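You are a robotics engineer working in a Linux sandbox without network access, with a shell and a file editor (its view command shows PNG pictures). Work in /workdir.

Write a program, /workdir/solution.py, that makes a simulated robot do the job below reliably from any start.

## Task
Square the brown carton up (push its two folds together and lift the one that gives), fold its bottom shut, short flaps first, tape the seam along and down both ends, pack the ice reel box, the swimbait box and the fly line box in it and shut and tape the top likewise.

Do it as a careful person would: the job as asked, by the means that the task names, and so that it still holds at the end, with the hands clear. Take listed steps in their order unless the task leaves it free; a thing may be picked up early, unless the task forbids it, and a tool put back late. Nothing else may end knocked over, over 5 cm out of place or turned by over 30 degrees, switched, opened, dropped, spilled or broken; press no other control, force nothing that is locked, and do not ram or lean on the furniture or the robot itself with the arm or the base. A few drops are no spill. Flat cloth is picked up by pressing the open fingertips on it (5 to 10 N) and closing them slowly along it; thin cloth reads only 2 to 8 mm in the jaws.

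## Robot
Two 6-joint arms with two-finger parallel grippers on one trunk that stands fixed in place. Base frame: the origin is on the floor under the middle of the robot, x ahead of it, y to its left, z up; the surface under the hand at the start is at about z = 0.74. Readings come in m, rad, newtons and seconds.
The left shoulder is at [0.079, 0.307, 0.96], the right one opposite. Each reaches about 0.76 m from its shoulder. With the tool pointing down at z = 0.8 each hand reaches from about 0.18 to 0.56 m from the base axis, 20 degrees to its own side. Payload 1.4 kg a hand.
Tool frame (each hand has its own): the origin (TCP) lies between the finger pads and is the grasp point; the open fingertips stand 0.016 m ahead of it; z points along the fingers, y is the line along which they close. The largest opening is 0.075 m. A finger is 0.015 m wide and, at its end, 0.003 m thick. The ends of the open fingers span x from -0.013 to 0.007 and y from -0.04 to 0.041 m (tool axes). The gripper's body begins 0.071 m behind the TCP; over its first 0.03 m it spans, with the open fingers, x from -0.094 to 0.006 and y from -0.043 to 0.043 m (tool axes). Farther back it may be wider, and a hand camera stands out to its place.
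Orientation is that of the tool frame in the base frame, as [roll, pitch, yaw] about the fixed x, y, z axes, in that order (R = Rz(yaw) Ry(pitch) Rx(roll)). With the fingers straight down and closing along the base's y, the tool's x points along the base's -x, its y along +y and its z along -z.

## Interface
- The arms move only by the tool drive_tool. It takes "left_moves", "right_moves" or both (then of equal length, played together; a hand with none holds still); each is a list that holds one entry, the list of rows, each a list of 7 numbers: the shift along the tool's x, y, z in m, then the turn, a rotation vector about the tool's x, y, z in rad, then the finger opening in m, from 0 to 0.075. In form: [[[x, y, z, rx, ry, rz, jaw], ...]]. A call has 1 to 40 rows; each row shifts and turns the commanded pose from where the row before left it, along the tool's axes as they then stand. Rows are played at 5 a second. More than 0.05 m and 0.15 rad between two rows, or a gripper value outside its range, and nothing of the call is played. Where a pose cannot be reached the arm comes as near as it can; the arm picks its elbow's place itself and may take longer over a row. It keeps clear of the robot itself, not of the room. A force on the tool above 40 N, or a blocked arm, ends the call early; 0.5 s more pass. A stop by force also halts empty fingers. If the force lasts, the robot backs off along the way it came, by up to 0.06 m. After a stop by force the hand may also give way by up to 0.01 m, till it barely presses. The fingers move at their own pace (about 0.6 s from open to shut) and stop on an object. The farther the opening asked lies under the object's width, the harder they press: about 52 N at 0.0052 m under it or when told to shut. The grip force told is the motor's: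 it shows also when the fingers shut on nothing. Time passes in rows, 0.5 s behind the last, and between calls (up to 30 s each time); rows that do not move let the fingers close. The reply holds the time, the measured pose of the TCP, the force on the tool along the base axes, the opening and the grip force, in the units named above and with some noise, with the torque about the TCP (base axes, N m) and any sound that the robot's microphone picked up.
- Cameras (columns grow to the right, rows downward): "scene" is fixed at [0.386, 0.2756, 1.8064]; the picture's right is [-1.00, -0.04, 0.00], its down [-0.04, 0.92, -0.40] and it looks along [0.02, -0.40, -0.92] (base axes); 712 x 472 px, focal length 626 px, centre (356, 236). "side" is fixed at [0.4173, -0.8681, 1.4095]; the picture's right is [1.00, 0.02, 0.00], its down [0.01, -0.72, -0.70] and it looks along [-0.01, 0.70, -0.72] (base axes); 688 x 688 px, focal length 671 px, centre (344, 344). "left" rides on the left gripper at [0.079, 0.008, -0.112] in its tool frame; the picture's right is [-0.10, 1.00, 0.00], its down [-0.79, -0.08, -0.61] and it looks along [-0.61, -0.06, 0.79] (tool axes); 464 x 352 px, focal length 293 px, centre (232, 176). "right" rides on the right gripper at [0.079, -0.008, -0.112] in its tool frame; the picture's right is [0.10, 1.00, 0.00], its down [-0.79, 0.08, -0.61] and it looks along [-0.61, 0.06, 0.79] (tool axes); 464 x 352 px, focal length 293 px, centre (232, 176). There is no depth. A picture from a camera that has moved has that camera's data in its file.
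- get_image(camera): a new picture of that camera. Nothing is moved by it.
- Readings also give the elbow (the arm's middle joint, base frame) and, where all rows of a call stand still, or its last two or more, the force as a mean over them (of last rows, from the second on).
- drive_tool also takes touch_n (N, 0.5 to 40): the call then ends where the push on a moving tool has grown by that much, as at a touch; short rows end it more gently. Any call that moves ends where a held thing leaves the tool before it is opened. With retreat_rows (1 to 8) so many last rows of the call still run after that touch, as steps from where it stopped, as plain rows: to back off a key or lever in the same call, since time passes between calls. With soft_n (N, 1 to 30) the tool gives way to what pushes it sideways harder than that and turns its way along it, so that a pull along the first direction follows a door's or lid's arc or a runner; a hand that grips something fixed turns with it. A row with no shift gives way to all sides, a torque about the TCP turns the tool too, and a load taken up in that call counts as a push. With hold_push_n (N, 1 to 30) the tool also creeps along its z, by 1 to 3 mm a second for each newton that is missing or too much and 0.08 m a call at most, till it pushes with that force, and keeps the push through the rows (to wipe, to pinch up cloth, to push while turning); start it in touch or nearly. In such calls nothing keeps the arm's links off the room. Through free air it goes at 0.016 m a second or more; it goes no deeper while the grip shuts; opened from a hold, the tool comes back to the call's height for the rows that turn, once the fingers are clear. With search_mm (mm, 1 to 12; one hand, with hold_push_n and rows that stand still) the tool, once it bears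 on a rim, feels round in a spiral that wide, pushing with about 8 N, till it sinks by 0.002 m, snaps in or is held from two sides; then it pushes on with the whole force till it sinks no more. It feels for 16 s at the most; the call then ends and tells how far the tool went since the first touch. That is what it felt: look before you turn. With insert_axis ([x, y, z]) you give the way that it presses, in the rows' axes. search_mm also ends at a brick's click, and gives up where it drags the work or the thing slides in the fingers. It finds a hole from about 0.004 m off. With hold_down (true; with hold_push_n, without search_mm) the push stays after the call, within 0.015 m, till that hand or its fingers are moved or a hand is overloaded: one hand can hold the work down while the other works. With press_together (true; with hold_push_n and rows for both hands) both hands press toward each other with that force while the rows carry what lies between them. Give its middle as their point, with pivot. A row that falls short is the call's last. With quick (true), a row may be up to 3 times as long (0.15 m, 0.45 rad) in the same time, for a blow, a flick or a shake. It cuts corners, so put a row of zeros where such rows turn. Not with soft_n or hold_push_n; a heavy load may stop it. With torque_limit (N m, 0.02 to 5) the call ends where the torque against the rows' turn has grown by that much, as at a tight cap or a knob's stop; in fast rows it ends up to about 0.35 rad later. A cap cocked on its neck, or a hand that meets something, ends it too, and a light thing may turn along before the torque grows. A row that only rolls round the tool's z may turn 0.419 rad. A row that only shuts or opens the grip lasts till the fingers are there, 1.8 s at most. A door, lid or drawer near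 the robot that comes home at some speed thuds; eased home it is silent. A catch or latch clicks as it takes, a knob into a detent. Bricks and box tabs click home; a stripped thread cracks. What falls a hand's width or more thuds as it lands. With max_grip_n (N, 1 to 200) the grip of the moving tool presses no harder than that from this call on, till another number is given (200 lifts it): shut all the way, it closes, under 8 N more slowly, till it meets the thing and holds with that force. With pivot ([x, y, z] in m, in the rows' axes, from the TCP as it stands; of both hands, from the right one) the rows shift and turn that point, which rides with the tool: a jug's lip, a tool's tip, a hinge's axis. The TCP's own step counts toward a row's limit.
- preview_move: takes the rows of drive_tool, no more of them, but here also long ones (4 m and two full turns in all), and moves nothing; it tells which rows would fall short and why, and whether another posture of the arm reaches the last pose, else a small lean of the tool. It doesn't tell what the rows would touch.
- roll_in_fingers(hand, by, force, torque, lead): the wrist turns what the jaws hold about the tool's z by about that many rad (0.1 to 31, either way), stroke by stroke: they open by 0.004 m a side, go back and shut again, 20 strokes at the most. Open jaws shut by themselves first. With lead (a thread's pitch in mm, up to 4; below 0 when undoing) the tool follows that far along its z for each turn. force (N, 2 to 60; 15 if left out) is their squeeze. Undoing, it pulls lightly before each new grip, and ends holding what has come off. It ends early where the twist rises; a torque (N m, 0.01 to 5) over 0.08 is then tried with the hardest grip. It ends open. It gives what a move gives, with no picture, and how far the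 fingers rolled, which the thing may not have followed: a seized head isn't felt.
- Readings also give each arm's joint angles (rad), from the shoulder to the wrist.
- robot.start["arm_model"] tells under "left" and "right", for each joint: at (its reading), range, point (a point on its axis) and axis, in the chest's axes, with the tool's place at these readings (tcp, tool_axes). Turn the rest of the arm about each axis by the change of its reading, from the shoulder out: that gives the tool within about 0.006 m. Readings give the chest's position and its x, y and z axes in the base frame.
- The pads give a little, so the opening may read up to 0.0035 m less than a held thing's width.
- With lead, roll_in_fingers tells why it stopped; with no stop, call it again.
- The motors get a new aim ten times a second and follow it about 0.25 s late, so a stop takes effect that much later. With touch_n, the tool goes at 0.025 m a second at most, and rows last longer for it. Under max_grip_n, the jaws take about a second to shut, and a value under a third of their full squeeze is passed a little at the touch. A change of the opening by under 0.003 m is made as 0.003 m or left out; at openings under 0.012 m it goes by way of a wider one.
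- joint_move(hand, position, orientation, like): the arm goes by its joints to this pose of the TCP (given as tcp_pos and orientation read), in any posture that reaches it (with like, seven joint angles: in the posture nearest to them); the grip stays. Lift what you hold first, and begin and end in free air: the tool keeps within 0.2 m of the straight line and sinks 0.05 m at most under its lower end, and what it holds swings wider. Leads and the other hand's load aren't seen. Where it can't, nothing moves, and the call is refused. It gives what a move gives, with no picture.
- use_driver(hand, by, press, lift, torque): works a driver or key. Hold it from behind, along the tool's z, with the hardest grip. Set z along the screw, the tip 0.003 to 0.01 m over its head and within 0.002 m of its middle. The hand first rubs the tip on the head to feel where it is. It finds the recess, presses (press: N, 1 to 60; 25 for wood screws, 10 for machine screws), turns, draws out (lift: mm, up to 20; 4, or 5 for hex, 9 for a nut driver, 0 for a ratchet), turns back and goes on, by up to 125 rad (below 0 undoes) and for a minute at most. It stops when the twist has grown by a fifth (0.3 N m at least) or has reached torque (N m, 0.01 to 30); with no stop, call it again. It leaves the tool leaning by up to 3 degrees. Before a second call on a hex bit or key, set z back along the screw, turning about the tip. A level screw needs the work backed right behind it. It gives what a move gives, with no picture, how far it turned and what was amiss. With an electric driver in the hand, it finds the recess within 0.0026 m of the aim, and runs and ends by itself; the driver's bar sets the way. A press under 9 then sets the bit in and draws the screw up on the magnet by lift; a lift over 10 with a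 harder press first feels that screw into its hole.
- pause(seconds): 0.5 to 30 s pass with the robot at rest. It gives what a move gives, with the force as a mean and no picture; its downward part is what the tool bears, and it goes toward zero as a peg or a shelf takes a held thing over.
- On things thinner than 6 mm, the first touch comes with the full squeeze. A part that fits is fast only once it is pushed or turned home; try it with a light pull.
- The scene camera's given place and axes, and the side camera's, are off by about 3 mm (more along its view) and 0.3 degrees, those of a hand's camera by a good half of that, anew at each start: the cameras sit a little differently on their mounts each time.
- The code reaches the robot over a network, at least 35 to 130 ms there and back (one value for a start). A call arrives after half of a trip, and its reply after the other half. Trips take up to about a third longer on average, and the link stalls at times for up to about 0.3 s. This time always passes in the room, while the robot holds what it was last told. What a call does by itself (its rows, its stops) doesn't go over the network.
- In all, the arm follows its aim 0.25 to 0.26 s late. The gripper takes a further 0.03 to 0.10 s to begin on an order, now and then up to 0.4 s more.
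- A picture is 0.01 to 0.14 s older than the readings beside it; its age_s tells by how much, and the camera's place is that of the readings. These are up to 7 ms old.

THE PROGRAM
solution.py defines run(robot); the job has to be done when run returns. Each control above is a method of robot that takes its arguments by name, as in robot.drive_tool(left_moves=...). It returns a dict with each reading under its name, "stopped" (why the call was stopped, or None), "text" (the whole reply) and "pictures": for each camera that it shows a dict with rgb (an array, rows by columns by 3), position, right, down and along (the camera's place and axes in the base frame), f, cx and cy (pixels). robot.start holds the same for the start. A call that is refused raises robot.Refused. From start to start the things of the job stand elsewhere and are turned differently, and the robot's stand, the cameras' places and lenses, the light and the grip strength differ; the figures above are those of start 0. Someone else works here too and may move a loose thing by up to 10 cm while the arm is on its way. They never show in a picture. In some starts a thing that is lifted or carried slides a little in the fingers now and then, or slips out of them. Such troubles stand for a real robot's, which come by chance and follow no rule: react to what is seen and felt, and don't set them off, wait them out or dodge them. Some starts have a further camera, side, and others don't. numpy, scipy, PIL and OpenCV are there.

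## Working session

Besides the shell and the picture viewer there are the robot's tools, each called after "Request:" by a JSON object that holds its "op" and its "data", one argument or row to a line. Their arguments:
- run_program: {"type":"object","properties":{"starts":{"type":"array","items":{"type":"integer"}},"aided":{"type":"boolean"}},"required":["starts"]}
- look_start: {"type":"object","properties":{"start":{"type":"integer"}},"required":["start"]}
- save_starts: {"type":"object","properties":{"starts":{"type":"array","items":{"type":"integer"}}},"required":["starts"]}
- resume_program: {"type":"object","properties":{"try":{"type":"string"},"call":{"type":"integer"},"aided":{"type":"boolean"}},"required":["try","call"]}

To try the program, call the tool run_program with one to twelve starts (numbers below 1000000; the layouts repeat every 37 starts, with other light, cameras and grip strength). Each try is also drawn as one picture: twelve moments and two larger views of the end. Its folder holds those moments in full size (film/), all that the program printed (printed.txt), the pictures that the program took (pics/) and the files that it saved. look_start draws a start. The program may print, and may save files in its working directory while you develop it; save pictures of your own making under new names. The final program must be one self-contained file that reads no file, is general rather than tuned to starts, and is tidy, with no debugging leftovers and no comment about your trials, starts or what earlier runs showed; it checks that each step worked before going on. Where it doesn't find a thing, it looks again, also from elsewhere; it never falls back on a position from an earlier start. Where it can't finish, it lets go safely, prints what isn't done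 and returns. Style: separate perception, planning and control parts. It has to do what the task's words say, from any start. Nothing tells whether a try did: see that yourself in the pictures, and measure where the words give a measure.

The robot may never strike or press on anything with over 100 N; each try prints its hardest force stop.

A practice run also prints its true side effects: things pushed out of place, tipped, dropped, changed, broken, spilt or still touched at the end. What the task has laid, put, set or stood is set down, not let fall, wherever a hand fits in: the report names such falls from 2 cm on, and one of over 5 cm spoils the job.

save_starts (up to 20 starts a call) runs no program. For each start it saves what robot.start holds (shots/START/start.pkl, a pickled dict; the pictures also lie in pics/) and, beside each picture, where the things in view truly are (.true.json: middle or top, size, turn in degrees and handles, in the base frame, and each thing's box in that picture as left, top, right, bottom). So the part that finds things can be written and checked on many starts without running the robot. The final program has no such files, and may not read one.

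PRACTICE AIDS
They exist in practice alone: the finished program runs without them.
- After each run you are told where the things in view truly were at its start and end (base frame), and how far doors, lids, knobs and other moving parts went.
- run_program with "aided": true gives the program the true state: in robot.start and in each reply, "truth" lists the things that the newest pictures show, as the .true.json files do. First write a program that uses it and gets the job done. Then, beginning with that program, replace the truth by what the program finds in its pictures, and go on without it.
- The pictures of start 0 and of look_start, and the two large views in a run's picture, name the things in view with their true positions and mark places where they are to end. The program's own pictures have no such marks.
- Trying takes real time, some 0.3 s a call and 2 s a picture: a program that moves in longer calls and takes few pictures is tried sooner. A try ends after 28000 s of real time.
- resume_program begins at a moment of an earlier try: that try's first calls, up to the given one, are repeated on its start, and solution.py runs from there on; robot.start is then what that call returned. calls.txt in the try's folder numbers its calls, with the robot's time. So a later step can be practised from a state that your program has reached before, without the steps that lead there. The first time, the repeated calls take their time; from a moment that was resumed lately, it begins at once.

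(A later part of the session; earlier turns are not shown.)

Request:
{"op": "run_program", "data": {
  "starts": [5,0,7],
  "aided": true
}}

```text
start 5: the program ran to its end; ended at 219 s after 117 calls; force stops 0; side effects: none; picture: runs/044_start5/film.png
truly, at the start (base frame, m): brown carton middle [0.411, -0.037, 0.742], turned -76.0 degrees; ice reel box middle [0.404, 0.22, 0.76], turned -75.0 degrees; brown carton inside top [0.367, -0.048, 0.818], turned -76.0 degrees; swimbait box middle [0.392, 0.356, 0.755], turned 152.0 degrees; fly line box middle [0.561, 0.262, 0.757], turned 23.0 degrees; brown carton left bottom flap middle [0.32, -0.024, 0.748], turned to 0.0 degrees (shut 90.0, open 0.0); brown carton front bottom flap middle [0.325, -0.059, 0.742], turned to 0.0 degrees (shut 90.0, open 0.0); brown carton left wall middle [0.402, -0.003, 0.748], turned to 2.0 degrees (shut 90.0, open 0.0); brown carton back bottom flap middle [0.362, -0.205, 0.751], turned to 0.0 degrees (shut 90.0, open 0.0); brown carton left top flap middle [0.484, 0.018, 0.748], turned to 0.0 degrees (shut 90.0, open 0.0); brown carton back wall middle [0.448, -0.183, 0.751], turned to 178.0 degrees (shut 90.0, open 0.0); brown carton right bottom flap middle [0.374, -0.238, 0.744], turned to -0.0 degrees (shut 90.0, open 0.0); brown carton front top flap middle [0.497, -0.015, 0.742], turned to 0.0 degrees (shut 90.0, open 0.0); brown carton right wall middle [0.456, -0.217, 0.744], turned to 2.0 degrees (shut 90.0, open 0.0); brown carton back top flap middle [0.534, -0.161, 0.751], turned to 0.0 degrees (shut 90.0, open 0.0); brown carton right top flap middle [0.539, -0.196, 0.744], turned to -0.0 degrees (shut 90.0, open 0.0)
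truly, at the end (base frame, m): brown carton middle [0.453, -0.128, 0.866], turned 129.0 degrees; ice reel box middle [0.404, 0.22, 0.76], turned -75.0 degrees; swimbait box middle [0.392, 0.356, 0.755], turned 152.0 degrees; fly line box middle [0.561, 0.262, 0.757], turned 23.0 degrees; brown carton back bottom flap middle [0.327, -0.216, 0.955], turned to 0.0 degrees (shut 90.0, open 0.0); brown carton left bottom flap middle [0.46, -0.259, 0.951], turned to 1.4 degrees (shut 90.0, open 0.0); brown carton back wall middle [0.327, -0.216, 0.866], turned to 94.3 degrees (shut 90.0, open 0.0); brown carton right bottom flap middle [0.32, -0.085, 0.951], turned to 0.0 degrees (shut 90.0, open 0.0); brown carton front bottom flap middle [0.453, -0.128, 0.955], turned to 0.0 degrees (shut 90.0, open 0.0); brown carton left wall middle [0.46, -0.259, 0.866], turned to 85.7 degrees (shut 90.0, open 0.0); brown carton right wall middle [0.319, -0.085, 0.866], turned to 85.7 degrees (shut 90.0, open 0.0); brown carton back top flap middle [0.327, -0.216, 0.778], turned to 0.0 degrees (shut 90.0, open 0.0); brown carton left top flap middle [0.46, -0.259, 0.782], turned to 1.1 degrees (shut 90.0, open 0.0); red tape gun middle [0.409, -0.411, 0.769], turned 13.0 degrees; brown carton right top flap middle [0.32, -0.085, 0.782], turned to 0.0 degrees (shut 90.0, open 0.0); brown carton front top flap middle [0.453, -0.128, 0.778], turned to 0.0 degrees (shut 90.0, open 0.0)
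truly, parts that move: brown carton left bottom flap turns from 90 (shut) to 0 (open) degrees: 0 at the start, -3.3 to 1.4 on the way, 1.4 at the end; brown carton front bottom flap turns from 90 (shut) to 0 (open) degrees: 0 at the start, 0 to 0.1 on the way, 0 at the end; brown carton left wall turns from 90 (shut) to 0 (open) degrees: 2 at the start, 2 to 135 on the way, 85.7 at the end; brown carton back bottom flap turns from 90 (shut) to 0 (open) degrees: 0 at the start, 0 to 0 on the way, 0 at the end; brown carton left top flap turns from 90 (shut) to 0 (open) degrees: 0 at the start, 0 to 4.8 on the way, 1.1 at the end; brown carton back wall turns from 90 (shut) to 0 (open) degrees: 178 at the start, 45 to 178 on the way, 94.3 at the end; brown carton right bottom flap turns from 90 (shut) to 0 (open) degrees: -0 at the start, -0 to -0 on the way, 0 at the end; brown carton front top flap turns from 90 (shut) to 0 (open) degrees: 0 at the start, 0 to 0 on the way, 0 at the end
step 0 call 1 t=1 real=1 finding the things
step 1 call 33 t=70 real=61 making room
step 2 call 34 t=72 real=63 laying the carton straight
step 3 call 79 t=131 real=122 squaring the carton up
step 4 call 101 t=186 real=178 standing the carton bottom up
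end call 117 t=219 real=214 w86 b 1 0 0 0 t 1 0 0 0 @0.453,-0.128,0.866 y129 t90

start 0: the program ran to its end; ended at 97 s after 68 calls; force stops 0; side effects: none; picture: runs/044_start0/film.png
truly, at the start (base frame, m): brown carton middle [0.421, -0.241, 0.742], turned -97.0 degrees; ice reel box middle [0.646, 0.127, 0.76], turned -164.0 degrees; brown carton inside top [0.376, -0.236, 0.818], turned -97.0 degrees; swimbait box middle [0.503, 0.061, 0.755], turned -95.0 degrees; fly line box middle [0.344, -0.005, 0.757], turned 53.0 degrees; brown carton front bottom flap middle [0.332, -0.231, 0.742], turned to 0.0 degrees (shut 90.0, open 0.0); brown carton left bottom flap middle [0.34, -0.196, 0.748], turned to 0.0 degrees (shut 90.0, open 0.0); brown carton back bottom flap middle [0.315, -0.38, 0.751], turned to 0.0 degrees (shut 90.0, open 0.0); brown carton left wall middle [0.425, -0.206, 0.748], turned to 2.0 degrees (shut 90.0, open 0.0); brown carton right bottom flap middle [0.314, -0.415, 0.744], turned to -0.0 degrees (shut 90.0, open 0.0); brown carton back wall middle [0.403, -0.39, 0.751], turned to 178.0 degrees (shut 90.0, open 0.0); brown carton right wall middle [0.399, -0.425, 0.744], turned to 2.0 degrees (shut 90.0, open 0.0); brown carton left top flap middle [0.509, -0.216, 0.748], turned to 0.0 degrees (shut 90.0, open 0.0); brown carton front top flap middle [0.509, -0.252, 0.742], turned to 0.0 degrees (shut 90.0, open 0.0); brown carton back top flap middle [0.491, -0.401, 0.751], turned to 0.0 degrees (shut 90.0, open 0.0); brown carton right top flap middle [0.483, -0.435, 0.744], turned to -0.0 degrees (shut 90.0, open 0.0)
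truly, at the end (base frame, m): brown carton middle [0.421, -0.241, 0.742], turned -97.0 degrees; ice reel box middle [0.646, 0.127, 0.76], turned -164.0 degrees; brown carton inside top [0.376, -0.236, 0.818], turned -97.0 degrees; swimbait box middle [0.503, 0.061, 0.755], turned -95.0 degrees; fly line box middle [0.344, -0.005, 0.757], turned 53.0 degrees; brown carton left wall middle [0.425, -0.206, 0.748], turned to 2.0 degrees (shut 90.0, open 0.0); brown carton left top flap middle [0.509, -0.216, 0.748], turned to 0.0 degrees (shut 90.0, open 0.0); brown carton left bottom flap middle [0.34, -0.196, 0.748], turned to 0.0 degrees (shut 90.0, open 0.0); brown carton front top flap middle [0.509, -0.252, 0.742], turned to 0.0 degrees (shut 90.0, open 0.0); brown carton front bottom flap middle [0.332, -0.231, 0.742], turned to 0.0 degrees (shut 90.0, open 0.0); carton leaflet middle [0.721, -0.251, 0.873], turned -74.0 degrees; brown carton back wall middle [0.403, -0.39, 0.751], turned to 178.0 degrees (shut 90.0, open 0.0); brown carton back top flap middle [0.491, -0.401, 0.751], turned to 0.0 degrees (shut 90.0, open 0.0); brown carton back bottom flap middle [0.315, -0.38, 0.751], turned to 0.0 degrees (shut 90.0, open 0.0); brown carton right wall middle [0.399, -0.425, 0.744], turned to 2.0 degrees (shut 90.0, open 0.0); brown carton right top flap middle [0.483, -0.435, 0.744], turned to -0.0 degrees (shut 90.0, open 0.0)
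truly, parts that move: brown carton front bottom flap turns from 90 (shut) to 0 (open) degrees: 0 at the start, 0 to 0 on the way, 0 at the end; brown carton left bottom flap turns from 90 (shut) to 0 (open) degrees: 0 at the start, 0 to 0 on the way, 0 at the end; brown carton back bottom flap turns from 90 (shut) to 0 (open) degrees: 0 at the start, 0 to 0 on the way, 0 at the end; brown carton left wall turns from 90 (shut) to 0 (open) degrees: 2 at the start, 2 to 2 on the way, 2 at the end; brown carton right bottom flap turns from 90 (shut) to 0 (open) degrees: -0 at the start, -0 to -0 on the way, -0 at the end; brown carton back wall turns from 90 (shut) to 0 (open) degrees: 178 at the start, 178 to 178 on the way, 178 at the end; brown carton right wall turns from 90 (shut) to 0 (open) degrees: 2 at the start, 2 to 2 on the way, 2 at the end; brown carton left top flap turns from 90 (shut) to 0 (open) degrees: 0 at the start, 0 to 0 on the way, 0 at the end
step 0 call 1 t=1 real=1 finding the things
FAILED vey
    self.lookout.survey()
    ~~~~~~~~~~~~~~~~~~~^^
  File "solution.py", line 1792, in survey
    scene.put(self.search(thing, [np.eye(3)], views))
              ~~~~~~~~~~~^^^^^^^^^^^^^^^^^^^^^^^^^^^
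  File "solution.py", line 2045, in f
    r = old(s, *a, **k); after(s, r, *a, **k); return r
  File "solution.py", line 1805, in search
    raise Lost(thing.name)
<run_path>.Lost: ice reel box

start 7: the program ran to its end; ended at 290 s after 165 calls; force stops 0; side effects: none; picture: runs/044_start7/film.png
truly, at the start (base frame, m): ice reel box middle [0.281, 0.12, 0.76], turned 81.0 degrees; brown carton inside top [0.281, -0.25, 0.818], turned -47.0 degrees; swimbait box middle [0.391, 0.06, 0.755], turned -91.0 degrees; fly line box middle [0.483, 0.015, 0.757], turned 31.0 degrees; brown carton back wall middle [0.416, -0.329, 0.751], turned to 178.0 degrees (shut 90.0, open 0.0); brown carton back bottom flap middle [0.351, -0.39, 0.751], turned to 0.0 degrees (shut 90.0, open 0.0); brown carton right wall middle [0.44, -0.355, 0.744], turned to 2.0 degrees (shut 90.0, open 0.0); brown carton right bottom flap middle [0.378, -0.413, 0.744], turned to -0.0 degrees (shut 90.0, open 0.0); brown carton back top flap middle [0.481, -0.268, 0.751], turned to 0.0 degrees (shut 90.0, open 0.0); brown carton front bottom flap middle [0.249, -0.28, 0.742], turned to 0.0 degrees (shut 90.0, open 0.0); brown carton left wall middle [0.29, -0.194, 0.748], turned to 2.0 degrees (shut 90.0, open 0.0); brown carton right top flap middle [0.502, -0.296, 0.744], turned to -0.0 degrees (shut 90.0, open 0.0); brown carton left bottom flap middle [0.228, -0.252, 0.748], turned to 0.0 degrees (shut 90.0, open 0.0); brown carton front top flap middle [0.378, -0.159, 0.742], turned to 0.0 degrees (shut 90.0, open 0.0); brown carton left top flap middle [0.352, -0.136, 0.748], turned to 0.0 degrees (shut 90.0, open 0.0); red tape gun middle [0.364, -0.596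, 0.769], turned 10.0 degrees
truly, at the end (base frame, m): brown carton middle [0.522, -0.131, 0.866], turned 120.0 degrees; ice reel box middle [0.321, 0.245, 0.76], turned -159.0 degrees; brown carton inside top [0.456, -0.17, 0.911], turned 120.0 degrees; swimbait box middle [0.445, 0.245, 0.755], turned -91.0 degrees; fly line box middle [0.545, 0.221, 0.757], turned -88.0 degrees; brown carton back bottom flap middle [0.386, -0.204, 0.955], turned to -0.3 degrees (shut 90.0, open 0.0); brown carton back wall middle [0.387, -0.204, 0.866], turned to 92.0 degrees (shut 90.0, open 0.0); brown carton left bottom flap middle [0.51, -0.265, 0.951], turned to -0.3 degrees (shut 90.0, open 0.0); brown carton right bottom flap middle [0.398, -0.071, 0.951], turned to -0.0 degrees (shut 90.0, open 0.0); brown carton left wall middle [0.51, -0.265, 0.866], turned to 88.0 degrees (shut 90.0, open 0.0); brown carton back top flap middle [0.387, -0.204, 0.778], turned to 0.0 degrees (shut 90.0, open 0.0); brown carton right wall middle [0.398, -0.071, 0.866], turned to 88.0 degrees (shut 90.0, open 0.0); brown carton front bottom flap middle [0.522, -0.131, 0.955], turned to 0.0 degrees (shut 90.0, open 0.0); brown carton left top flap middle [0.51, -0.265, 0.782], turned to 0.1 degrees (shut 90.0, open 0.0); brown carton front top flap middle [0.521, -0.132, 0.778], turned to 1.3 degrees (shut 90.0, open 0.0); red tape gun middle [0.364, -0.596, 0.769], turned 10.0 degrees
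truly, parts that move: brown carton back wall turns from 90 (shut) to 0 (open) degrees: 178 at the start, 45 to 178 on the way, 92 at the end; brown carton back bottom flap turns from 90 (shut) to 0 (open) degrees: 0 at the start, -0.3 to 0 on the way, -0.3 at the end; brown carton right wall turns from 90 (shut) to 0 (open) degrees: 2 at the start, 2 to 135 on the way, 88 at the end; brown carton right bottom flap turns from 90 (shut) to 0 (open) degrees: -0 at the start, -0 to -0 on the way, -0 at the end; brown carton back top flap turns from 90 (shut) to 0 (open) degrees: 0 at the start, 0 to 0 on the way, 0 at the end; brown carton front bottom flap turns from 90 (shut) to 0 (open) degrees: 0 at the start, 0 to 0.1 on the way, 0 at the end; brown carton left wall turns from 90 (shut) to 0 (open) degrees: 2 at the start, 2 to 135 on the way, 88 at the end; brown carton right top flap turns from 90 (shut) to 0 (open) degrees: -0 at the start, -0 to -0 on the way, -0 at the end
step 0 call 1 t=1 real=1 finding the things
step 1 call 41 t=82 real=76 making room
trying again: the ice reel box is not where it was
step 2 call 92 t=159 real=148 laying the carton straight
step 3 call 127 t=208 real=199 squaring the carton up
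step 4 call 149 t=260 real=255 standing the carton bottom up
end call 165 t=290 real=288 w88 b -0 -0 0 -0 t 0 -0? 1 0 @0.522,-0.131,0.866 y120 t90
```

```bash
cd /workdir; grep -v '>travel' runs/044_start5/log.txt | cut -c1-260
```

```text
[1 1s] pause (0.5,) w2 b 0 -0 0 0 t 0 -0 0 0 @0.411,-0.037,0.742 y-76 t0
PRINT step 0 call 1 t=1 real=1 finding the things
[1 1s] ===== 0 finding the things
[32 62s] CAL 1570 1811 [ 0.  -0.9  0.6 -2.3 -0.2  0.6 -0.2 -1.3  0.4 -1.8  1.7 -4.4] err[ 4.2  1.3 -0.2] -0.0d lean-88.0 up[0. 0. 0. 0.]  w2 b 0? -0 0? 0 t 0? -0 0? 0 @0.411,-0.037,0.742 y-76 t0
[32 62s]    find leaflet 296 732 0.40 14
[32 62s] FOUND leaflet (0.638,-0.039,0.740,-1) no truth
[32 62s]    find tape gun 277 437 0.63 14
[32 62s] FOUND tape gun (0.421,-0.395,0.769,11) err[7.  0.9 0. ] +0.6d tilt0 
[32 62s]    find ice reel box 147 246 0.60 14
[32 62s] FOUND ice reel box (0.410,0.221,0.760,104) err[5.6 0.8 0. ] -1.1d tilt0 
[32 62s]    find fly line box 83 102 0.81 14
[32 62s] FOUND fly line box (0.566,0.263,0.757,23) err[4.7 1.1 0.5] -0.3d tilt0 
[32 62s]    find swimbait box 113 157 0.72 14
[32 62s] FOUND swimbait box (0.396,0.357,0.755,152) err[4.2 0.6 0. ] +0.2d tilt0 
[33 70s] pause (0.5,) w2 b 0? -0 0? 0 t 0? -0 0? 0 @0.411,-0.037,0.742 y-76 t0
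PRINT step 1 call 33 t=70 real=61 making room
[33 70s] ===== 1 making room
[34 72s] pause (0.5,) w2 b 0? -0 0? 0 t 0? -0 0? 0 @0.411,-0.037,0.742 y-76 t0
PRINT step 2 call 34 t=72 real=63 laying the carton straight
[34 72s] ===== 2 laying the carton straight
[40 80s]    fit brown carton 397 572 0.69
[40 80s]    find brown carton 397 572 0.69 4
[40 80s] LOC brown carton (0.434,-0.111,0.746,-76) ['sc', 'si', 'le', 'ri'] err[ 4.  -1.6 -0.2] -0.2d lean-88.0 up[0. 0. 0. 0.]  w2 b 0 -0 0 0 t 0 -0 0 0 @0.411,-0.037,0.742 y-76 t0
[41 88s] slide:1948 | l[0.408 0.047 0.787] e[-1.  1. -2.] 0.4d F[ 0. -1. -1.] g0 | r[ 0.317 -0.242  0.794] e[ 0. -1. -0.] 0.5d F[ 0.  0. -0.] g0 w2 b 0 -0 0 0 t 0 -0 0 -0 @0.418,-0.056,0.742 y-116 t0
[45 88s]    fit brown carton 416 520 0.80
[45 88s] LOC brown carton (0.387,-0.125,0.746,-116) ['sc', 'si', 'le', 'ri'] err[ 2.2 -1.4 -0.2] -0.2d lean-88.0 up[0. 0. 0. 0.]  w2 b 0 -0 0 0 t 0 -0 0 -0 @0.418,-0.056,0.742 y-116 t0
[51 97s]    fit brown carton 366 387 0.95
[51 97s] LOC brown carton (0.388,-0.123,0.746,-116) ['sc', 'si', 'le', 'ri'] err[ 3.2  0.3 -0.2] -0.1d lean-88.0 up[0. 0. 0. 0.]  w2 b 0 -0 0 0 t 0 -0 0 -0 @0.418,-0.056,0.742 y-116 t0
[52 104s] slide:1948 | l[0.408 0.047 0.788] e[-1.  1. -1.] 0.7d F[ 0. -0. -1.] g0 | r[ 0.321 -0.232  0.791] e[ 0. -1. -1.] 0.3d F[-0. -0.  0.] g0 w2 b 0 0 0 0 t 0 -0 0 -0 @0.418,-0.054,0.742 y-117 t0
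[56 104s]    fit brown carton 412 420 0.98
[56 104s] LOC brown carton (0.388,-0.120,0.746,-117) ['sc', 'si', 'le', 'ri'] err[ 4.   0.9 -0.2] +0.0d lean-88.0 up[0. 0. 0. 0.]  w2 b 0 0 0 0 t 0 -0 0 -0 @0.418,-0.054,0.742 y-117 t0
[62 112s]    fit brown carton 385 420 0.92
[62 112s] LOC brown carton (0.388,-0.120,0.746,-116) ['sc', 'si', 'le', 'ri'] err[ 3.5  0.7 -0.2] +0.3d lean-88.0 up[0. 0. 0. 0.]  w2 b 0 0 0 0 t 0 -0 0 -0 @0.418,-0.054,0.742 y-117 t0
[63 119s] slide:1948 | l[0.408 0.049 0.788] e[-0.  0. -0.] 0.2d F[ 0. -1.  0.] g0 | r[ 0.321 -0.247  0.794] e[-0. -1. -1.] 0.7d F[ 0.  1. -1.] g0 w2 b 0 0 0 0 t 0 0 0 -0 @0.421,-0.052,0.742 y-118 t0
[67 119s]    fit brown carton 415 445 0.93
[67 119s] LOC brown carton (0.390,-0.118,0.746,-118) ['sc', 'si', 'le', 'ri'] err[ 3.6  0.7 -0.2] +0.2d lean-88.0 up[0. 0. 0. 0.]  w2 b 0 0 0 0 t 0 0 0 -0 @0.421,-0.052,0.742 y-118 t0
[73 123s]    fit brown carton 439 469 0.94
[73 123s] LOC brown carton (0.389,-0.118,0.746,-118) ['sc', 'si', 'le', 'ri'] err[ 2.6  0.6 -0.2] +0.2d lean-88.0 up[0. 0. 0. 0.]  w2 b 0 0 0 0 t 0 0 0 -0 @0.421,-0.052,0.742 y-118 t0
[74 129s] slide:1948 | l[0.414 0.045 0.792] e[-1.  1. -3.] 0.3d F[-0. -0. -0.] g0 | r[ 0.321 -0.243  0.795] e[-0.  1. -0.] 0.6d F[-0.  0.  0.] g0 w2 b 0 0 0 0 t 0 0 0 -0 @0.402,-0.035,0.742 y-111 t0
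[78 129s]    fit brown carton 438 496 0.88
[78 129s] LOC brown carton (0.379,-0.104,0.746,-111) ['sc', 'si', 'le', 'ri'] err[ 4.7  0.3 -0.2] -0.1d lean-88.0 up[0. 0. 0. 0.]  w2 b 0 0 0 0 t 0 0 0 -0 @0.402,-0.035,0.742 y-111 t0
[79 131s] pause (0.5,) w2 b 0 0 0 0 t 0 0 0 -0 @0.402,-0.035,0.742 y-111 t0
PRINT step 3 call 79 t=131 real=122 squaring the carton up
[79 131s] ===== 3 squaring the carton up
[86 139s]    fit brown carton 389 404 0.96
[86 139s] LOC brown carton (0.379,-0.104,0.746,-111) ['sc', 'si', 'le', 'ri'] err[ 4.   1.2 -0.2] +0.2d lean-88.0 up[0. 0. 0. 0.]  w2 b 0 0 0 0 t 0 0 0 -0 @0.402,-0.035,0.742 y-111 t0
[87 141s] square:1960 | l[0.452 0.095 0.75 ] e[-1. -2.  3.] 0.7d F[-2.  1.  2.] g0 | r[ 0.313 -0.264  0.768] e[-1.  0.  6.] 0.8d F[ 0. -4. 25.] g74 w2 b 0 0 0 0 t 0 0 0 -0 @0.402,-0.035,0.742 y-111 t0
[89 152s] square:1963 | l[0.446 0.084 0.748] e[-5. -7. 13.] 2.8d F[-0.  2.  9.] g0 | r[ 0.373 -0.106  0.922] e[-4. -4.  1.] 1.3d F[ 1. -2.  4.] g75 w88 b 0 0 0 0 t 0 0 0 -0 @0.403,-0.029,0.743 y-111 t1
[90 154s] square:1964 | r[ 0.38  -0.089  0.917] e[ 7. 22. 23.] 7.9d F[-1. -0. 25.] g74 w100 b 0 0 0 0 t 5 0 0 -0 @0.403,-0.030,0.743 y-111 t1
[91 156s] square:1965 | l[0.476 0.157 0.872] e[-2. -6.  2.] 0.3d F[-4. -0.  0.] g0 w102 b 0 0 0 0 t 1 0 0 -0 @0.403,-0.030,0.742 y-111 t0
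[92 161s] square:1966 | r[ 0.401 -0.008  0.86 ] e[-20. -22.  21.] 5.9d F[ 2. -8. 34.] g75 w135 b -0 0 0 0 t 1 0 0 0 @0.398,-0.044,0.742 y-111 t0
[93 170s] pause (8,) w135 b -0 0 0 0 t 1 0 0 0 @0.398,-0.044,0.742 y-111 t0
[94 175s] square:1968 | r[ 0.36  -0.15   0.945] e[ 1. -1. -1.] 0.7d F[-1.  1. -2.] g75 w131 b -0 0 0 0 t 1 0 0 0 @0.398,-0.044,0.744 y-111 t1
[100 184s]    fit brown carton 458 559 0.82
[100 184s] LOC brown carton (0.404,-0.039,0.818,-111) ['le', 'ri', 'sc', 'si'] err[ 4.6  1.5 -0.2] -0.2d lean2.7 up[-0.  0.  0.  0.]  w92 b -0 0 0 0 t 1 0 0 0 @0.398,-0.044,0.742 y-111 t0
[101 186s] pause (0.5,) w92 b -0 0 0 0 t 1 0 0 0 @0.398,-0.044,0.742 y-111 t0
PRINT step 4 call 101 t=186 real=178 standing the carton bottom up
[101 186s] ===== 4 standing the carton bottom up
[106 199s]    fit brown carton 329 345 0.95
[106 199s] LOC brown carton (0.404,-0.040,0.818,-111) ['sc', 'si', 'ri'] err[ 5.1  1.2 -0.2] -0.1d lean2.5 up[-0.  0.  1.  1.]  w92 b -0 0 0 0 t 1 0 0 0 @0.398,-0.044,0.742 y-111 t0
[107 201s] pinch_carry:1981 | r[0.348 0.102 0.803] e[-2.  1.  3.] 0.5d F[ 1. -0.  1.] g30 w92 b -0 0 0 0 t 1 0 0 0 @0.398,-0.044,0.742 y-111 t0
[108 203s] fingers right 2.6mm 58.2N
[109 211s] pinch_carry:1983 | r[ 0.519 -0.237  0.988] e[ 1. -3. -2.] 0.9d F[ 1. -0. -1.] g3 w86 b -3 0 0 0 t 1 0? 0 0 @0.475,-0.127,0.875 y139 t89
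[110 212s] pinch_carry:1984 | r[ 0.519 -0.236  0.97 ] e[ 0. -2.  1.] 0.7d F[-1.  0.  1.] g3 w86 b 1 0 0 0 t 1 0? 0 0 @0.472,-0.124,0.867 y139 t90
[111 213s] fingers right 29.6mm 0.0N
[112 215s] pinch_carry:1987 | r[ 0.488 -0.266  0.995] e[ 0. -2.  1.] 0.5d F[ 2.  0. -1.] g30 w86 b 1 0 0 0 t 1 0? 0 0 @0.472,-0.124,0.866 y139 t90
[116 217s]    fit brown carton 459 501 0.92
[116 217s] LOC brown carton (0.394,-0.171,0.867,130) ['ri', 'sc', 'si'] err[4.2 0.8 1. ] +0.8d lean-4.9 up[1. 1. 3. 4.]  w86 b 1 0 0 0 t 1 0 0 0 @0.453,-0.128,0.866 y129 t90
[117 219s] pause (0.5,) w86 b 1 0 0 0 t 1 0 0 0 @0.453,-0.128,0.866 y129 t90
PRINT end call 117 t=219 real=214 w86 b 1 0 0 0 t 1 0 0 0 @0.453,-0.128,0.866 y129 t90
```

```bash
cd /workdir; grep -v '>travel' runs/044_start0/log.txt | cut -c1-220 | head -30; echo; grep -v '>travel' runs/044_start7/log.txt | cut -c1-220 | head -90
```

```text
[1 1s] pause (0.5,) w2 b 0 -0 0 0 t 0 -0 0 0 @0.421,-0.241,0.742 y-97 t0
PRINT step 0 call 1 t=1 real=1 finding the things
[1 1s] ===== 0 finding the things
[32 59s] CAL 1433 1826 [ 0.2 -0.6  0.3 -1.  -1.6 -1.9 -0.3 -1.2 -0.1 -0.6  0.6 -1.1] err[ 1.4 -1.8 -0.2] +0.2d lean-88.0 up[0. 0. 0. 0.]  w2 b 0? -0 0 0 t 0? -0 0? 0 @0.421,-0.241,0.742 y-97 t0
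[32 59s]    find leaflet 315 683 0.46 14
[32 59s] FOUND leaflet (0.632,-0.277,0.740,16) no truth
[32 59s]    find tape gun 264 386 0.68 14
[32 59s] FOUND tape gun (0.468,-0.597,0.769,10) err[ 3.9 -0.9  0. ] -0.2d tilt0 
[32 59s]    find ice reel box 25 120 0.21 14
[36 67s]    find ice reel box 74 178 0.42 17
[40 70s]    find ice reel box 106 259 0.41 20
[44 73s]    find ice reel box 138 351 0.39 23
[48 77s]    find ice reel box 176 427 0.41 26
[52 80s]    find ice reel box 209 518 0.40 29
[56 84s]    find ice reel box 257 571 0.45 32
[60 88s]    find ice reel box 295 640 0.46 35
[64 91s]    find ice reel box 325 695 0.47 38
[68 97s]    find ice reel box 360 750 0.48 41
Traceback (most recent call last):
  File "solution.py", line 2094, in run
    try: step()
         ~~~~^^
  File "solution.py", line 1878, in survey
    self.lookout.survey()
    ~~~~~~~~~~~~~~~~~~~^^
  File "solution.py", line 1792, in survey
    scene.put(self.search(thing, [np.eye(3)], views))
              ~~~~~~~~~~~^^^^^^^^^^^^^^^^^^^^^^^^^^^
  File "solution.py", line 2045, in f
    r = old(s, *a, **k); after(s, r, *a, **k); return r

[1 1s] pause (0.5,) 
PRINT step 0 call 1 t=1 real=1 finding the things
[1 1s] ===== 0 finding the things
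[32 66s] CAL 1343 1717 [ 0.5 -1.1  0.5  0.5  0.8 -2.3 -0.7 -0.5 -0.1 -1.   2.2 -1.1] err[ 0.9  2.6 -0.2] +0.3d lean-88.0 up[0. 0. 0. 0.]  w2? b 0 -0 0 0 t 0? -0? 0? 0? @0.314,-0.220,0.742 y-47 t0
[32 66s]    find leaflet 366 653 0.56 14
[32 66s] FOUND leaflet (0.610,-0.215,0.740,10) no truth
[32 66s]    find tape gun 220 332 0.66 14
[32 66s] FOUND tape gun (0.368,-0.595,0.769,11) err[4.  1.1 0. ] +1.1d tilt0 
[32 66s]    find ice reel box 58 118 0.49 14
[36 77s]    find ice reel box 71 139 0.51 17
[36 77s] FOUND ice reel box (0.277,0.123,0.760,88) err[-4.1  3.2  0. ] +6.7d tilt0 
[36 77s]    find fly line box 106 220 0.48 14
[40 79s]    find fly line box 138 268 0.51 17
[40 79s] FOUND fly line box (0.484,0.019,0.757,31) err[1.1 4.3 0.5] +0.1d tilt0 
[40 79s]    find swimbait box 140 252 0.56 14
[40 79s] FOUND swimbait box (0.392,0.063,0.755,-90) err[1.3 3.  0. ] +1.0d tilt0 
[41 82s] pause (0.5,) w2 b 0? -0 0? 0 t 0? -0 0? 0 @0.314,-0.220,0.742 y-47 t0
PRINT step 1 call 41 t=82 real=76 making room
[41 82s] ===== 1 making room
[45 88s]    fit ice reel box 85 103 0.83
[45 88s] LOC ice reel box (0.280,0.121,0.760,81) ['sc', 'si', 'le'] err[-1.2  0.9  0. ] -0.1d tilt0 
PRINT trying again: the ice reel box is not where it was
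[49 97s]    fit brown carton 248 274 0.91
[49 97s] LOC brown carton (0.366,-0.272,0.746,-47) ['sc', 'si'] err[ 0.6  2.6 -0.2] +0.4d lean-88.0 up[0. 0. 0. 0.]  w2? b 0 -0 0 0 t 0? -0? 0? 0? @0.314,-0.220,0.742 y-47 t0
[49 97s]    fit ice reel box 26 47 0.55
[49 97s]    find ice reel box 29 47 0.62 2
[49 97s] LOC ice reel box (0.280,0.124,0.760,81) ['sc', 'si'] err[-0.7  4.1  0. ] +0.1d tilt0 
[49 97s]    fit fly line box 37 51 0.73
[49 97s]    find fly line box 28 50 0.56 2
[49 97s] LOC fly line box (0.484,0.019,0.757,31) ['sc', 'si'] err[0.7 4.3 0.5] +0.1d tilt0 
[49 97s]    fit swimbait box 36 48 0.75
[49 97s] LOC swimbait box (0.390,0.063,0.755,-91) ['sc', 'si'] err[-0.7  3.3  0. ] +0.1d tilt0 
[53 103s]    fit ice reel box 91 117 0.78
[53 103s] LOC ice reel box (0.280,0.121,0.760,81) ['sc', 'si', 'le'] err[-0.8  1.   0. ] +0.1d tilt0 
[54 105s] take:1886 | l[0.282 0.124 0.773] e[ 2. -1. -0.] 0.1d F[0. 0. 0.] g75 w2? b 0 -0 0 0 t 0 -0? 0 0 @0.314,-0.220,0.742 y-47 t0
[55 108s] fingers left 55.9mm 10.9N
[56 109s] take:1892 | l[0.282 0.123 0.795] e[ 1. -1. -3.] 0.3d F[ 0. -0. -3.] g56 w2? b 0 -0 0 0 t 0 -0? 0 0 @0.314,-0.220,0.742 y-47 t0
[58 116s] transfer:1907 | l[0.314 0.248 0.772] e[ 1. -1. -0.] 0.5d F[ 1.  0. -0.] g56 w2? b 0 -0 0 0 t 0 -0? 0 0? @0.314,-0.220,0.742 y-47 t0
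[59 117s] fingers left 74.7mm 0.1N
[60 118s] transfer:1910 | l[0.312 0.248 0.827] e[-0. -1. -1.] 0.4d F[ 0. -0.  0.] g75 w2? b 0 -0 0 0 t 0 -0? 0 0? @0.314,-0.220,0.742 y-47 t0
[63 118s]    fit ice reel box 66 120 0.55
[63 118s]    find ice reel box 66 120 0.55 3
[63 118s] LOC ice reel box (0.314,0.249,0.760,-159) ['sc', 'si', 'le'] err[-7.4  3.7  0. ] -0.3d tilt0 
[67 123s]    fit swimbait box 104 114 0.91
[67 123s] LOC swimbait box (0.391,0.065,0.755,-91) ['sc', 'si', 'le'] err[-0.3  4.6  0. ] +0.0d tilt0 
[68 125s] take:1886 | l[0.39  0.066 0.764] e[-1. -2.  1.] 0.1d F[ 1. -0.  1.] g75 w2? b 0 -0 0 0 t 0 -0 0 0 @0.314,-0.220,0.742 y-47 t0
[69 129s] fingers left 44.0mm 12.5N
[70 130s] take:1892 | l[0.39  0.067 0.786] e[-1. -1. -2.] 0.3d F[ 1. -0. -0.] g44 w2? b 0 -0 0 0 t 0 -0 0 0 @0.314,-0.220,0.742 y-47 t0
[72 134s] transfer:1907 | l[0.44  0.252 0.763] e[ 0. -1.  1.] 0.3d F[ 1. -1.  2.] g44 w2? b 0 -0 0 0 t 0 -0? 0 0? @0.314,-0.220,0.742 y-47 t0
[73 135s] fingers left 75.1mm 0.0N
[74 136s] transfer:1910 | l[0.441 0.252 0.816] e[ 1. -1. -2.] 0.4d F[ 0. -1. -1.] g75 w2? b 0 -0 0 0 t 0 -0? 0 0? @0.314,-0.220,0.742 y-47 t0
[77 136s]    fit swimbait box 91 110 0.83
[77 136s] LOC swimbait box (0.442,0.251,0.755,-91) ['sc', 'si', 'le'] err[-3.   5.7  0. ] +0.0d tilt0 
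[81 141s]    fit fly line box 107 123 0.87
[81 141s] LOC fly line box (0.481,0.020,0.757,31) ['sc', 'si', 'le'] err[-2.2  5.2  0.5] +0.4d tilt0 
[82 143s] take:1886 | l[0.475 0.016 0.767] e[-1. -1. -0.] 0.7d F[ 1. -1. -0.] g75 w2 b 0 -0? 0 0 t 0 -0 0 0 @0.314,-0.220,0.742 y-47 t0
[83 147s] fingers left 51.1mm 13.1N
[84 148s] take:1892 | l[0.475 0.016 0.788] e[-0. -1. -4.] 0.4d F[ 2. -1. -2.] g51 w2 b 0 -0? 0 0 t 0 -0 0 0 @0.314,-0.220,0.742 y-47 t0
[86 154s] transfer:1907 | l[0.541 0.231 0.768] e[ 1. -0.  1.] 0.1d F[-0. -1. -1.] g51 w2? b 0 -0 0 0 t 0 -0? 0 0? @0.314,-0.220,0.742 y-47 t0
[87 156s] fingers left 75.1mm 0.1N
[88 157s] transfer:1910 | l[0.54  0.23  0.819] e[ 1. -1. -3.] 0.3d F[ 0. -1. -1.] g75 w2? b 0 -0 0 0 t 0 -0? 0 0? @0.314,-0.220,0.742 y-47 t0
[91 157s]    fit fly line box 102 118 0.86
[91 157s] LOC fly line box (0.543,0.224,0.757,-88) ['sc', 'si', 'le'] err[-2.2  3.   0.5] +0.0d tilt0 
[92 159s] pause (0.5,) w2? b 0 -0 0 0 t 0 -0? 0 0? @0.314,-0.220,0.742 y-47 t0
PRINT step 2 call 92 t=159 real=148 laying the carton straight
[92 159s] ===== 2 laying the carton straight
[99 166s]    fit brown carton 256 467 0.55
[99 166s]    find brown carton 278 458 0.61 4
[99 166s] LOC brown carton (0.363,-0.270,0.746,-46) ['sc', 'si', 'le', 'ri'] err[-2.6  3.8 -0.2] +0.9d lean-88.0 up[0. 0. 0. 0.]  w2 b 0 -0 0 0 t 0 -0 0 0 @0.314,-0.220,0.742 y-47 t0
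[100 176s] slide:1948 | l[0.419 0.021 0.791] e[-3. -1. -3.] 0.3d F[-1.  1. -0.] g0 | r[ 0.344 -0.273  0.793] e[ 1. -0. -1.] 0.8d F[-0. -0. -1.] g0 w2 b 0 -0 0 0 t 0 -0 0 0 @0.400,-0.078,0.742 y-105 t0
[104 176s]    fit brown carton 270 354 0.76
[104 176s] LOC brown carton (0.381,-0.148,0.746,-105) ['sc', 'si', 'le', 'ri'] err[-0.6  2.6 -0.2] +0.4d lean-88.0 up[0. 0. 0. 0.]  w2 b 0 -0 0 0 t 0 -0 0 0 @0.400,-0.078,0.742 y-105 t0
[110 185s]    fit brown carton 300 329 0.91
[110 185s] LOC brown carton (0.381,-0.147,0.746,-105) ['sc', 'si', 'le', 'ri'] err[ 0.2  3.5 -0.2] +0.3d lean-88.0 up[0. 0. 0. 0.]  w2 b 0 -0 0 0 t 0 -0 0 0 @0.400,-0.078,0.742 y-105 t0
[111 191s] slide:1948 | l[0.417 0.018 0.785] e[-1. -0. -3.] 0.2d F[ 1. -0. -1.] g0 | r[ 0.345 -0.267  0.791] e[ 1. -0.  2.] 0.7d F[ 0. -0. -1.] g0 w2 b 0 -0 0 0 t 0 -0 0 0 @0.401,-0.080,0.742 y-105 t0
[115 191s]    fit brown carton 330 353 0.93
[115 191s] LOC brown carton (0.382,-0.148,0.746,-105) ['sc', 'si', 'le', 'ri'] err[ 0.2  4.2 -0.2] +0.2d lean-88.0 up[0. 0. 0. 0.]  w2 b 0 -0 0 0 t 0 -0 0 0 @0.401,-0.080,0.742 y-105 t0
[121 199s]    fit brown carton 257 361 0.71
[121 199s]    find brown carton 257 361 0.71 4
[121 199s] LOC brown carton (0.382,-0.150,0.746,-105) ['sc', 'si', 'le', 'ri'] err[-0.2  2.6 -0.2] +0.2d lean-88.0 up[0. 0. 0. 0.]  w2 b 0 -0 0 0 t 0 -0 0 0 @0.401,-0.080,0.742 y-105 t0
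[122 205s] slide:1948 | l[0.424 0.02  0.789] e[-2. -2. -1.] 0.3d F[ 2. -1. -1.] g0 | r[ 0.347 -0.279  0.794] e[-0.  1. -0.] 0.6d F[ 1. -1. -1.] g0 w2 b 0 -0 0 0 t 0 -0 0 0 @0.407,-0.070,0.742 y-106 t0
[126 205s]    fit brown carton 270 364 0.74
[126 205s]    find brown carton 268 364 0.74 4
[126 205s] LOC brown carton (0.387,-0.140,0.746,-106) ['sc', 'si', 'le', 'ri'] err[-0.2  2.6 -0.2] +0.2d lean-88.0 up[0. 0. 0. 0.]  w2 b 0 -0 0 0 t 0 -0 0 0 @0.407,-0.070,0.742 y-106 t0
[127 208s] pause (0.5,) w2 b 0 -0 0 0 t 0 -0 0 0 @0.407,-0.070,0.742 y-106 t0
PRINT step 3 call 127 t=208 real=199 squaring the carton up
[127 208s] ===== 3 squaring the carton up
[134 212s]    fit brown carton 253 315 0.80
[134 212s] LOC brown carton (0.386,-0.141,0.746,-105) ['sc', 'si', 'le', 'ri'] err[-0.8  1.2 -0.2] +0.2d lean-88.0 up[0. 0. 0. 0.]  w2 b 0 -0 0 0 t 0 -0 0 0 @0.407,-0.070,0.742 y-106 t0
[135 215s] square:1960 | l[0.439 0.067 0.752] e[-2.  1.  5.] 0.8d F[-0.  1.  4.] g0 | r[ 0.336 -0.306  0.766] e[-1.  1.  4.] 0.9d F[ 0. -1. 11.] g75 w2 b 0 -0 0 0 t 0 -0 0 0 @0.407,-0.070,0.742 y-106 t0
```

```bash
cd /workdir; grep -v '>travel' runs/044_start7/log.txt | cut -c1-220 | tail -22; ls -la --time-style=full-iso runs/044_start*/log.txt runs/044_start*/state_0.pkl; ls runs/044_start0 runs/044_start0/pics | head -50; du -sh runs; df -h /workdir | tail -1
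```

```text
[139 229s] square:1965 | l[0.461 0.135 0.87 ] e[ 2.  2. -2.] 0.6d F[ 0. -0. -1.] g0 w99 b 0 -0 0 0 t 0 -0 0 0 @0.410,-0.063,0.742 y-106 t0
[140 234s] square:1966 | r[ 0.404 -0.041  0.857] e[-13. -21.  20.] 5.4d F[ 1. -7. 35.] g75 w135 b 0 -0 0 0 t 0 -0 0 0 @0.405,-0.079,0.742 y-106 t0
[141 243s] pause (8,) w135 b 0 -0 0 0 t 0 -0 0 0 @0.405,-0.078,0.742 y-106 t0
[142 248s] square:1968 | r[ 0.372 -0.187  0.942] e[ 2.  0. -2.] 0.8d F[-1. -1.  0.] g75 w79 b 0 -0 0 0 t 0 -0 0 0 @0.404,-0.081,0.742 y-106 t0
[148 257s]    fit brown carton 315 431 0.73
[148 257s]    find brown carton 315 430 0.73 4
[148 257s] LOC brown carton (0.401,-0.090,0.817,-106) ['le', 'ri', 'sc', 'si'] err[ 0.7  5.3 -0.2] -0.1d lean-11.3 up[-0. -0. -0.  0.]  w79 b 0 -0 0 0 t 0 -0 0 0 @0.404,-0.081,0.742 y-106 t0
[149 260s] pause (0.5,) w79 b 0 -0 0 0 t 0 -0 0 0 @0.404,-0.081,0.742 y-106 t0
PRINT step 4 call 149 t=260 real=255 standing the carton bottom up
[149 260s] ===== 4 standing the carton bottom up
[154 270s]    fit brown carton 250 314 0.80
[154 270s] LOC brown carton (0.405,-0.093,0.817,-107) ['sc', 'si', 'ri'] err[ 4.5  0.5 -0.2] -1.6d lean-10.2 up[-0.  0.  0.  0.]  w79 b 0 -0 0 0 t 0 -0 0 0 @0.404,-0.081,0.742 y-106 t0
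[155 272s] pinch_carry:1981 | r[0.342 0.043 0.816] e[ 2. -1. -1.] 0.7d F[-1. -2.  0.] g30 w79 b 0 -0 0 0 t 0 -0 0 0 @0.404,-0.081,0.742 y-106 t0
[156 274s] fingers right 2.6mm 56.0N
[157 282s] pinch_carry:1983 | r[ 0.507 -0.263  0.988] e[-0. -1. -2.] 1.3d F[1. 0. 0.] g3 w89 b -5 -0 0 0 t 0 -0? 0 0 @0.511,-0.135,0.883 y122 t91
[158 283s] pinch_carry:1984 | r[ 0.506 -0.262  0.969] e[-0. -1.  0.] 1.1d F[0. 0. 1.] g3 w89 b -1 -0 0 0 t 0 -0? 0 0 @0.509,-0.132,0.874 y122 t91
[159 284s] fingers right 29.6mm 0.0N
[160 286s] pinch_carry:1987 | r[ 0.473 -0.283  0.995] e[3. 1. 1.] 1.1d F[ 2. -0.  1.] g30 w88 b -0 -0 0 0 t 0 -0? 0 0 @0.512,-0.134,0.866 y122 t90
[164 288s]    fit brown carton 321 392 0.82
[164 288s] LOC brown carton (0.456,-0.166,0.867,120) ['ri', 'sc', 'si'] err[1.4 2.  1. ] -0.0d lean-1.1 up[-0. -1. -4.  0.]  w88 b -0 -0 0 -0 t 0 -0? 1 0 @0.522,-0.131,0.866 y120 t90
[165 290s] pause (0.5,) w88 b -0 -0 0 -0 t 0 -0? 1 0 @0.522,-0.131,0.866 y120 t90
PRINT end call 165 t=290 real=288 w88 b -0 -0 0 -0 t 0 -0? 1 0 @0.522,-0.131,0.866 y120 t90
-rw-r--r-- 1 agent agent  4408 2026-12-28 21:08:46.157932211 +0000 runs/044_start0/log.txt
-rw-r--r-- 1 agent agent  7327 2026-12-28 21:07:06.688393888 +0000 runs/044_start0/state_0.pkl
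-rw-r--r-- 1 agent agent 10150 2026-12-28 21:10:40.713937043 +0000 runs/044_start5/log.txt
-rw-r--r-- 1 agent agent  7324 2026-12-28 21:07:07.867843981 +0000 runs/044_start5/state_0.pkl
-rw-r--r-- 1 agent agent 14413 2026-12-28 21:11:54.391818829 +0000 runs/044_start7/log.txt
-rw-r--r-- 1 agent agent  7356 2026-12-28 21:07:07.360650529 +0000 runs/044_start7/state_0.pkl
runs/044_start0:
calls.txt
film
film.png
log.txt
pics
printed.txt
solution.py
state_0.pkl

runs/044_start0/pics:
000_left.json
000_left.png
000_right.json
000_right.png
000_scene.json
000_scene.png
000_side.json
000_side.png
005_scene.json
005_scene.png
006_side.json
006_side.png
008_right.json
008_right.png
011_left.json
011_left.png
015_left.json
015_left.png
017_left.json
017_left.png
019_left.json
019_left.png
022_left.json
022_left.png
024_left.json
024_left.png
028_right.json
028_right.png
030_right.json
030_right.png
033_right.json
033_right.png
035_right.json
035_right.png
038_right.json
038_right.png
042_right.json
042_right.png
043_scene.json
408M	runs
/dev/vda        252G  2.0G   80G   3% /
```

```bash
cd /workdir; ls -la --time-style=full-iso runs/044_start0/pics | sed -n '4,16p;60,64p'; head -20 runs/044_start0/calls.txt | cut -c1-200; cat dev/crop.py dev/mont.py
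```

```text
-rw-r--r-- 1 agent agent    199 1970-01-01 00:00:00.000000000 +0000 000_left.json
-rw-r--r-- 1 agent agent 219862 1970-01-01 00:00:00.000000000 +0000 000_left.png
-rw-r--r-- 1 agent agent    196 1970-01-01 00:00:00.000000000 +0000 000_right.json
-rw-r--r-- 1 agent agent 217977 1970-01-01 00:00:00.000000000 +0000 000_right.png
-rw-r--r-- 1 agent agent    197 1970-01-01 00:00:00.000000000 +0000 000_scene.json
-rw-r--r-- 1 agent agent 422943 1970-01-01 00:00:00.000000000 +0000 000_scene.png
-rw-r--r-- 1 agent agent    198 1970-01-01 00:00:00.000000000 +0000 000_side.json
-rw-r--r-- 1 agent agent 666078 1970-01-01 00:00:00.000000000 +0000 000_side.png
-rw-r--r-- 1 agent agent    197 1970-01-01 00:00:00.000000000 +0000 005_scene.json
-rw-r--r-- 1 agent agent 420711 1970-01-01 00:00:00.000000000 +0000 005_scene.png
-rw-r--r-- 1 agent agent    198 1970-01-01 00:00:00.000000000 +0000 006_side.json
-rw-r--r-- 1 agent agent 667050 1970-01-01 00:00:00.000000000 +0000 006_side.png
-rw-r--r-- 1 agent agent    200 1970-01-01 00:00:00.000000000 +0000 008_right.json
-rw-r--r-- 1 agent agent    197 1970-01-01 00:00:00.000000000 +0000 055_scene.json
-rw-r--r-- 1 agent agent 426719 1970-01-01 00:00:00.000000000 +0000 055_scene.png
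-rw-r--r-- 1 agent agent    196 1970-01-01 00:00:00.000000000 +0000 056_side.json
-rw-r--r-- 1 agent agent 671235 1970-01-01 00:00:00.000000000 +0000 056_side.png
-rw-r--r-- 1 agent agent    195 1970-01-01 00:00:00.000000000 +0000 058_left.json
1 1.1 s pause
2 2.9 s drive_tool
3 5.0 s drive_tool
4 5.1 s get_image
5 5.2 s get_image
6 9.1 s drive_tool
7 9.2 s get_image
8 13.2 s drive_tool
9 13.3 s get_image
10 16.0 s drive_tool
11 19.1 s drive_tool
12 19.1 s get_image
13 21.6 s drive_tool
14 21.7 s get_image
15 24.0 s drive_tool
16 24.0 s get_image
17 26.5 s drive_tool
18 26.6 s get_image
19 30.0 s drive_tool
20 30.1 s get_image
#!/usr/bin/env python3
"""crop.py x y z half cols w files... : crops round a 3D point"""
import sys,json,numpy as np,cv2
P=np.array(sys.argv[1:4],float);half=float(sys.argv[4]);cols,w=map(int,sys.argv[5:7]);ims=[]
for f in sys.argv[7:]:
    c=json.load(open(f[:-4]+'.json'));d=P-c['position'];z=d@c['along'];u=c['cx']+c['f']*(d@c['right'])/z;v=c['cy']+c['f']*(d@c['down'])/z;h=half*c['f']/z;k=w/(2*h)
    i=cv2.warpAffine(cv2.imread(f),np.array([[k,0,-k*(u-h)],[0,k,-k*(v-h)]]),(w,w),flags=cv2.INTER_CUBIC);cv2.putText(i,f.split('/')[-1][:-4],(3,14),0,.45,(0,255,255));ims.append(i)
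ims+=[0*ims[0]]*(-len(ims)%cols);cv2.imwrite('/workdir/v/a.jpg',np.vstack([np.hstack(ims[k:k+cols]) for k in range(0,len(ims),cols)]),[1,88])
#!/usr/bin/env python3
"""mont.py out.jpg cols width files..."""
import sys
from PIL import Image, ImageDraw
out,cols,w=sys.argv[1],int(sys.argv[2]),int(sys.argv[3]); fs=sys.argv[4:]
ims=[Image.open(f).convert('RGB') for f in fs]
ims=[i.resize((w,int(i.height*w/i.width)),Image.LANCZOS) for i in ims]
rows=[ims[i:i+cols] for i in range(0,len(ims),cols)]
H=[max(i.height for i in r) for r in rows]
im=Image.new('RGB',(w*min(cols,len(ims)),sum(H)));y=0;k=0
for r,h in zip(rows,H):
    for j,i in enumerate(r):
        im.paste(i,(j*w,y)); ImageDraw.Draw(im).text((j*w+3,y+3),fs[k].split('/')[-1],fill=(255,255,0));k+=1
    y+=h
im.save(out,quality=88)
```

```bash
cd /workdir; ls runs/044_start0/pics/*.png | tr '\n' ' ' | sed 's/runs\/044_start0\/pics\///g'; python3 dev/mont.py v/a.jpg 3 464 runs/044_start0/pics/{011_left,046_left,050_left,005_scene,006_side}.png 2>&1 | tail -1
```

```text
000_left.png 000_right.png 000_scene.png 000_side.png 005_scene.png 006_side.png 008_right.png 011_left.png 015_left.png 017_left.png 019_left.png 022_left.png 024_left.png 028_right.png 030_right.png 033_right.png 035_right.png 038_right.png 042_right.png 043_scene.png 044_side.png 046_left.png 047_scene.png 048_side.png 050_left.png 051_scene.png 052_side.png 054_right.png 055_scene.png 056_side.png 058_left.png 059_scene.png 060_side.png 062_right.png 063_scene.png 064_side.png 066_left.png 067_scene.png 068_side.png 070_right.png 071_scene.png 072_side.png 075_right.png 076_scene.png 077_side.png 
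```

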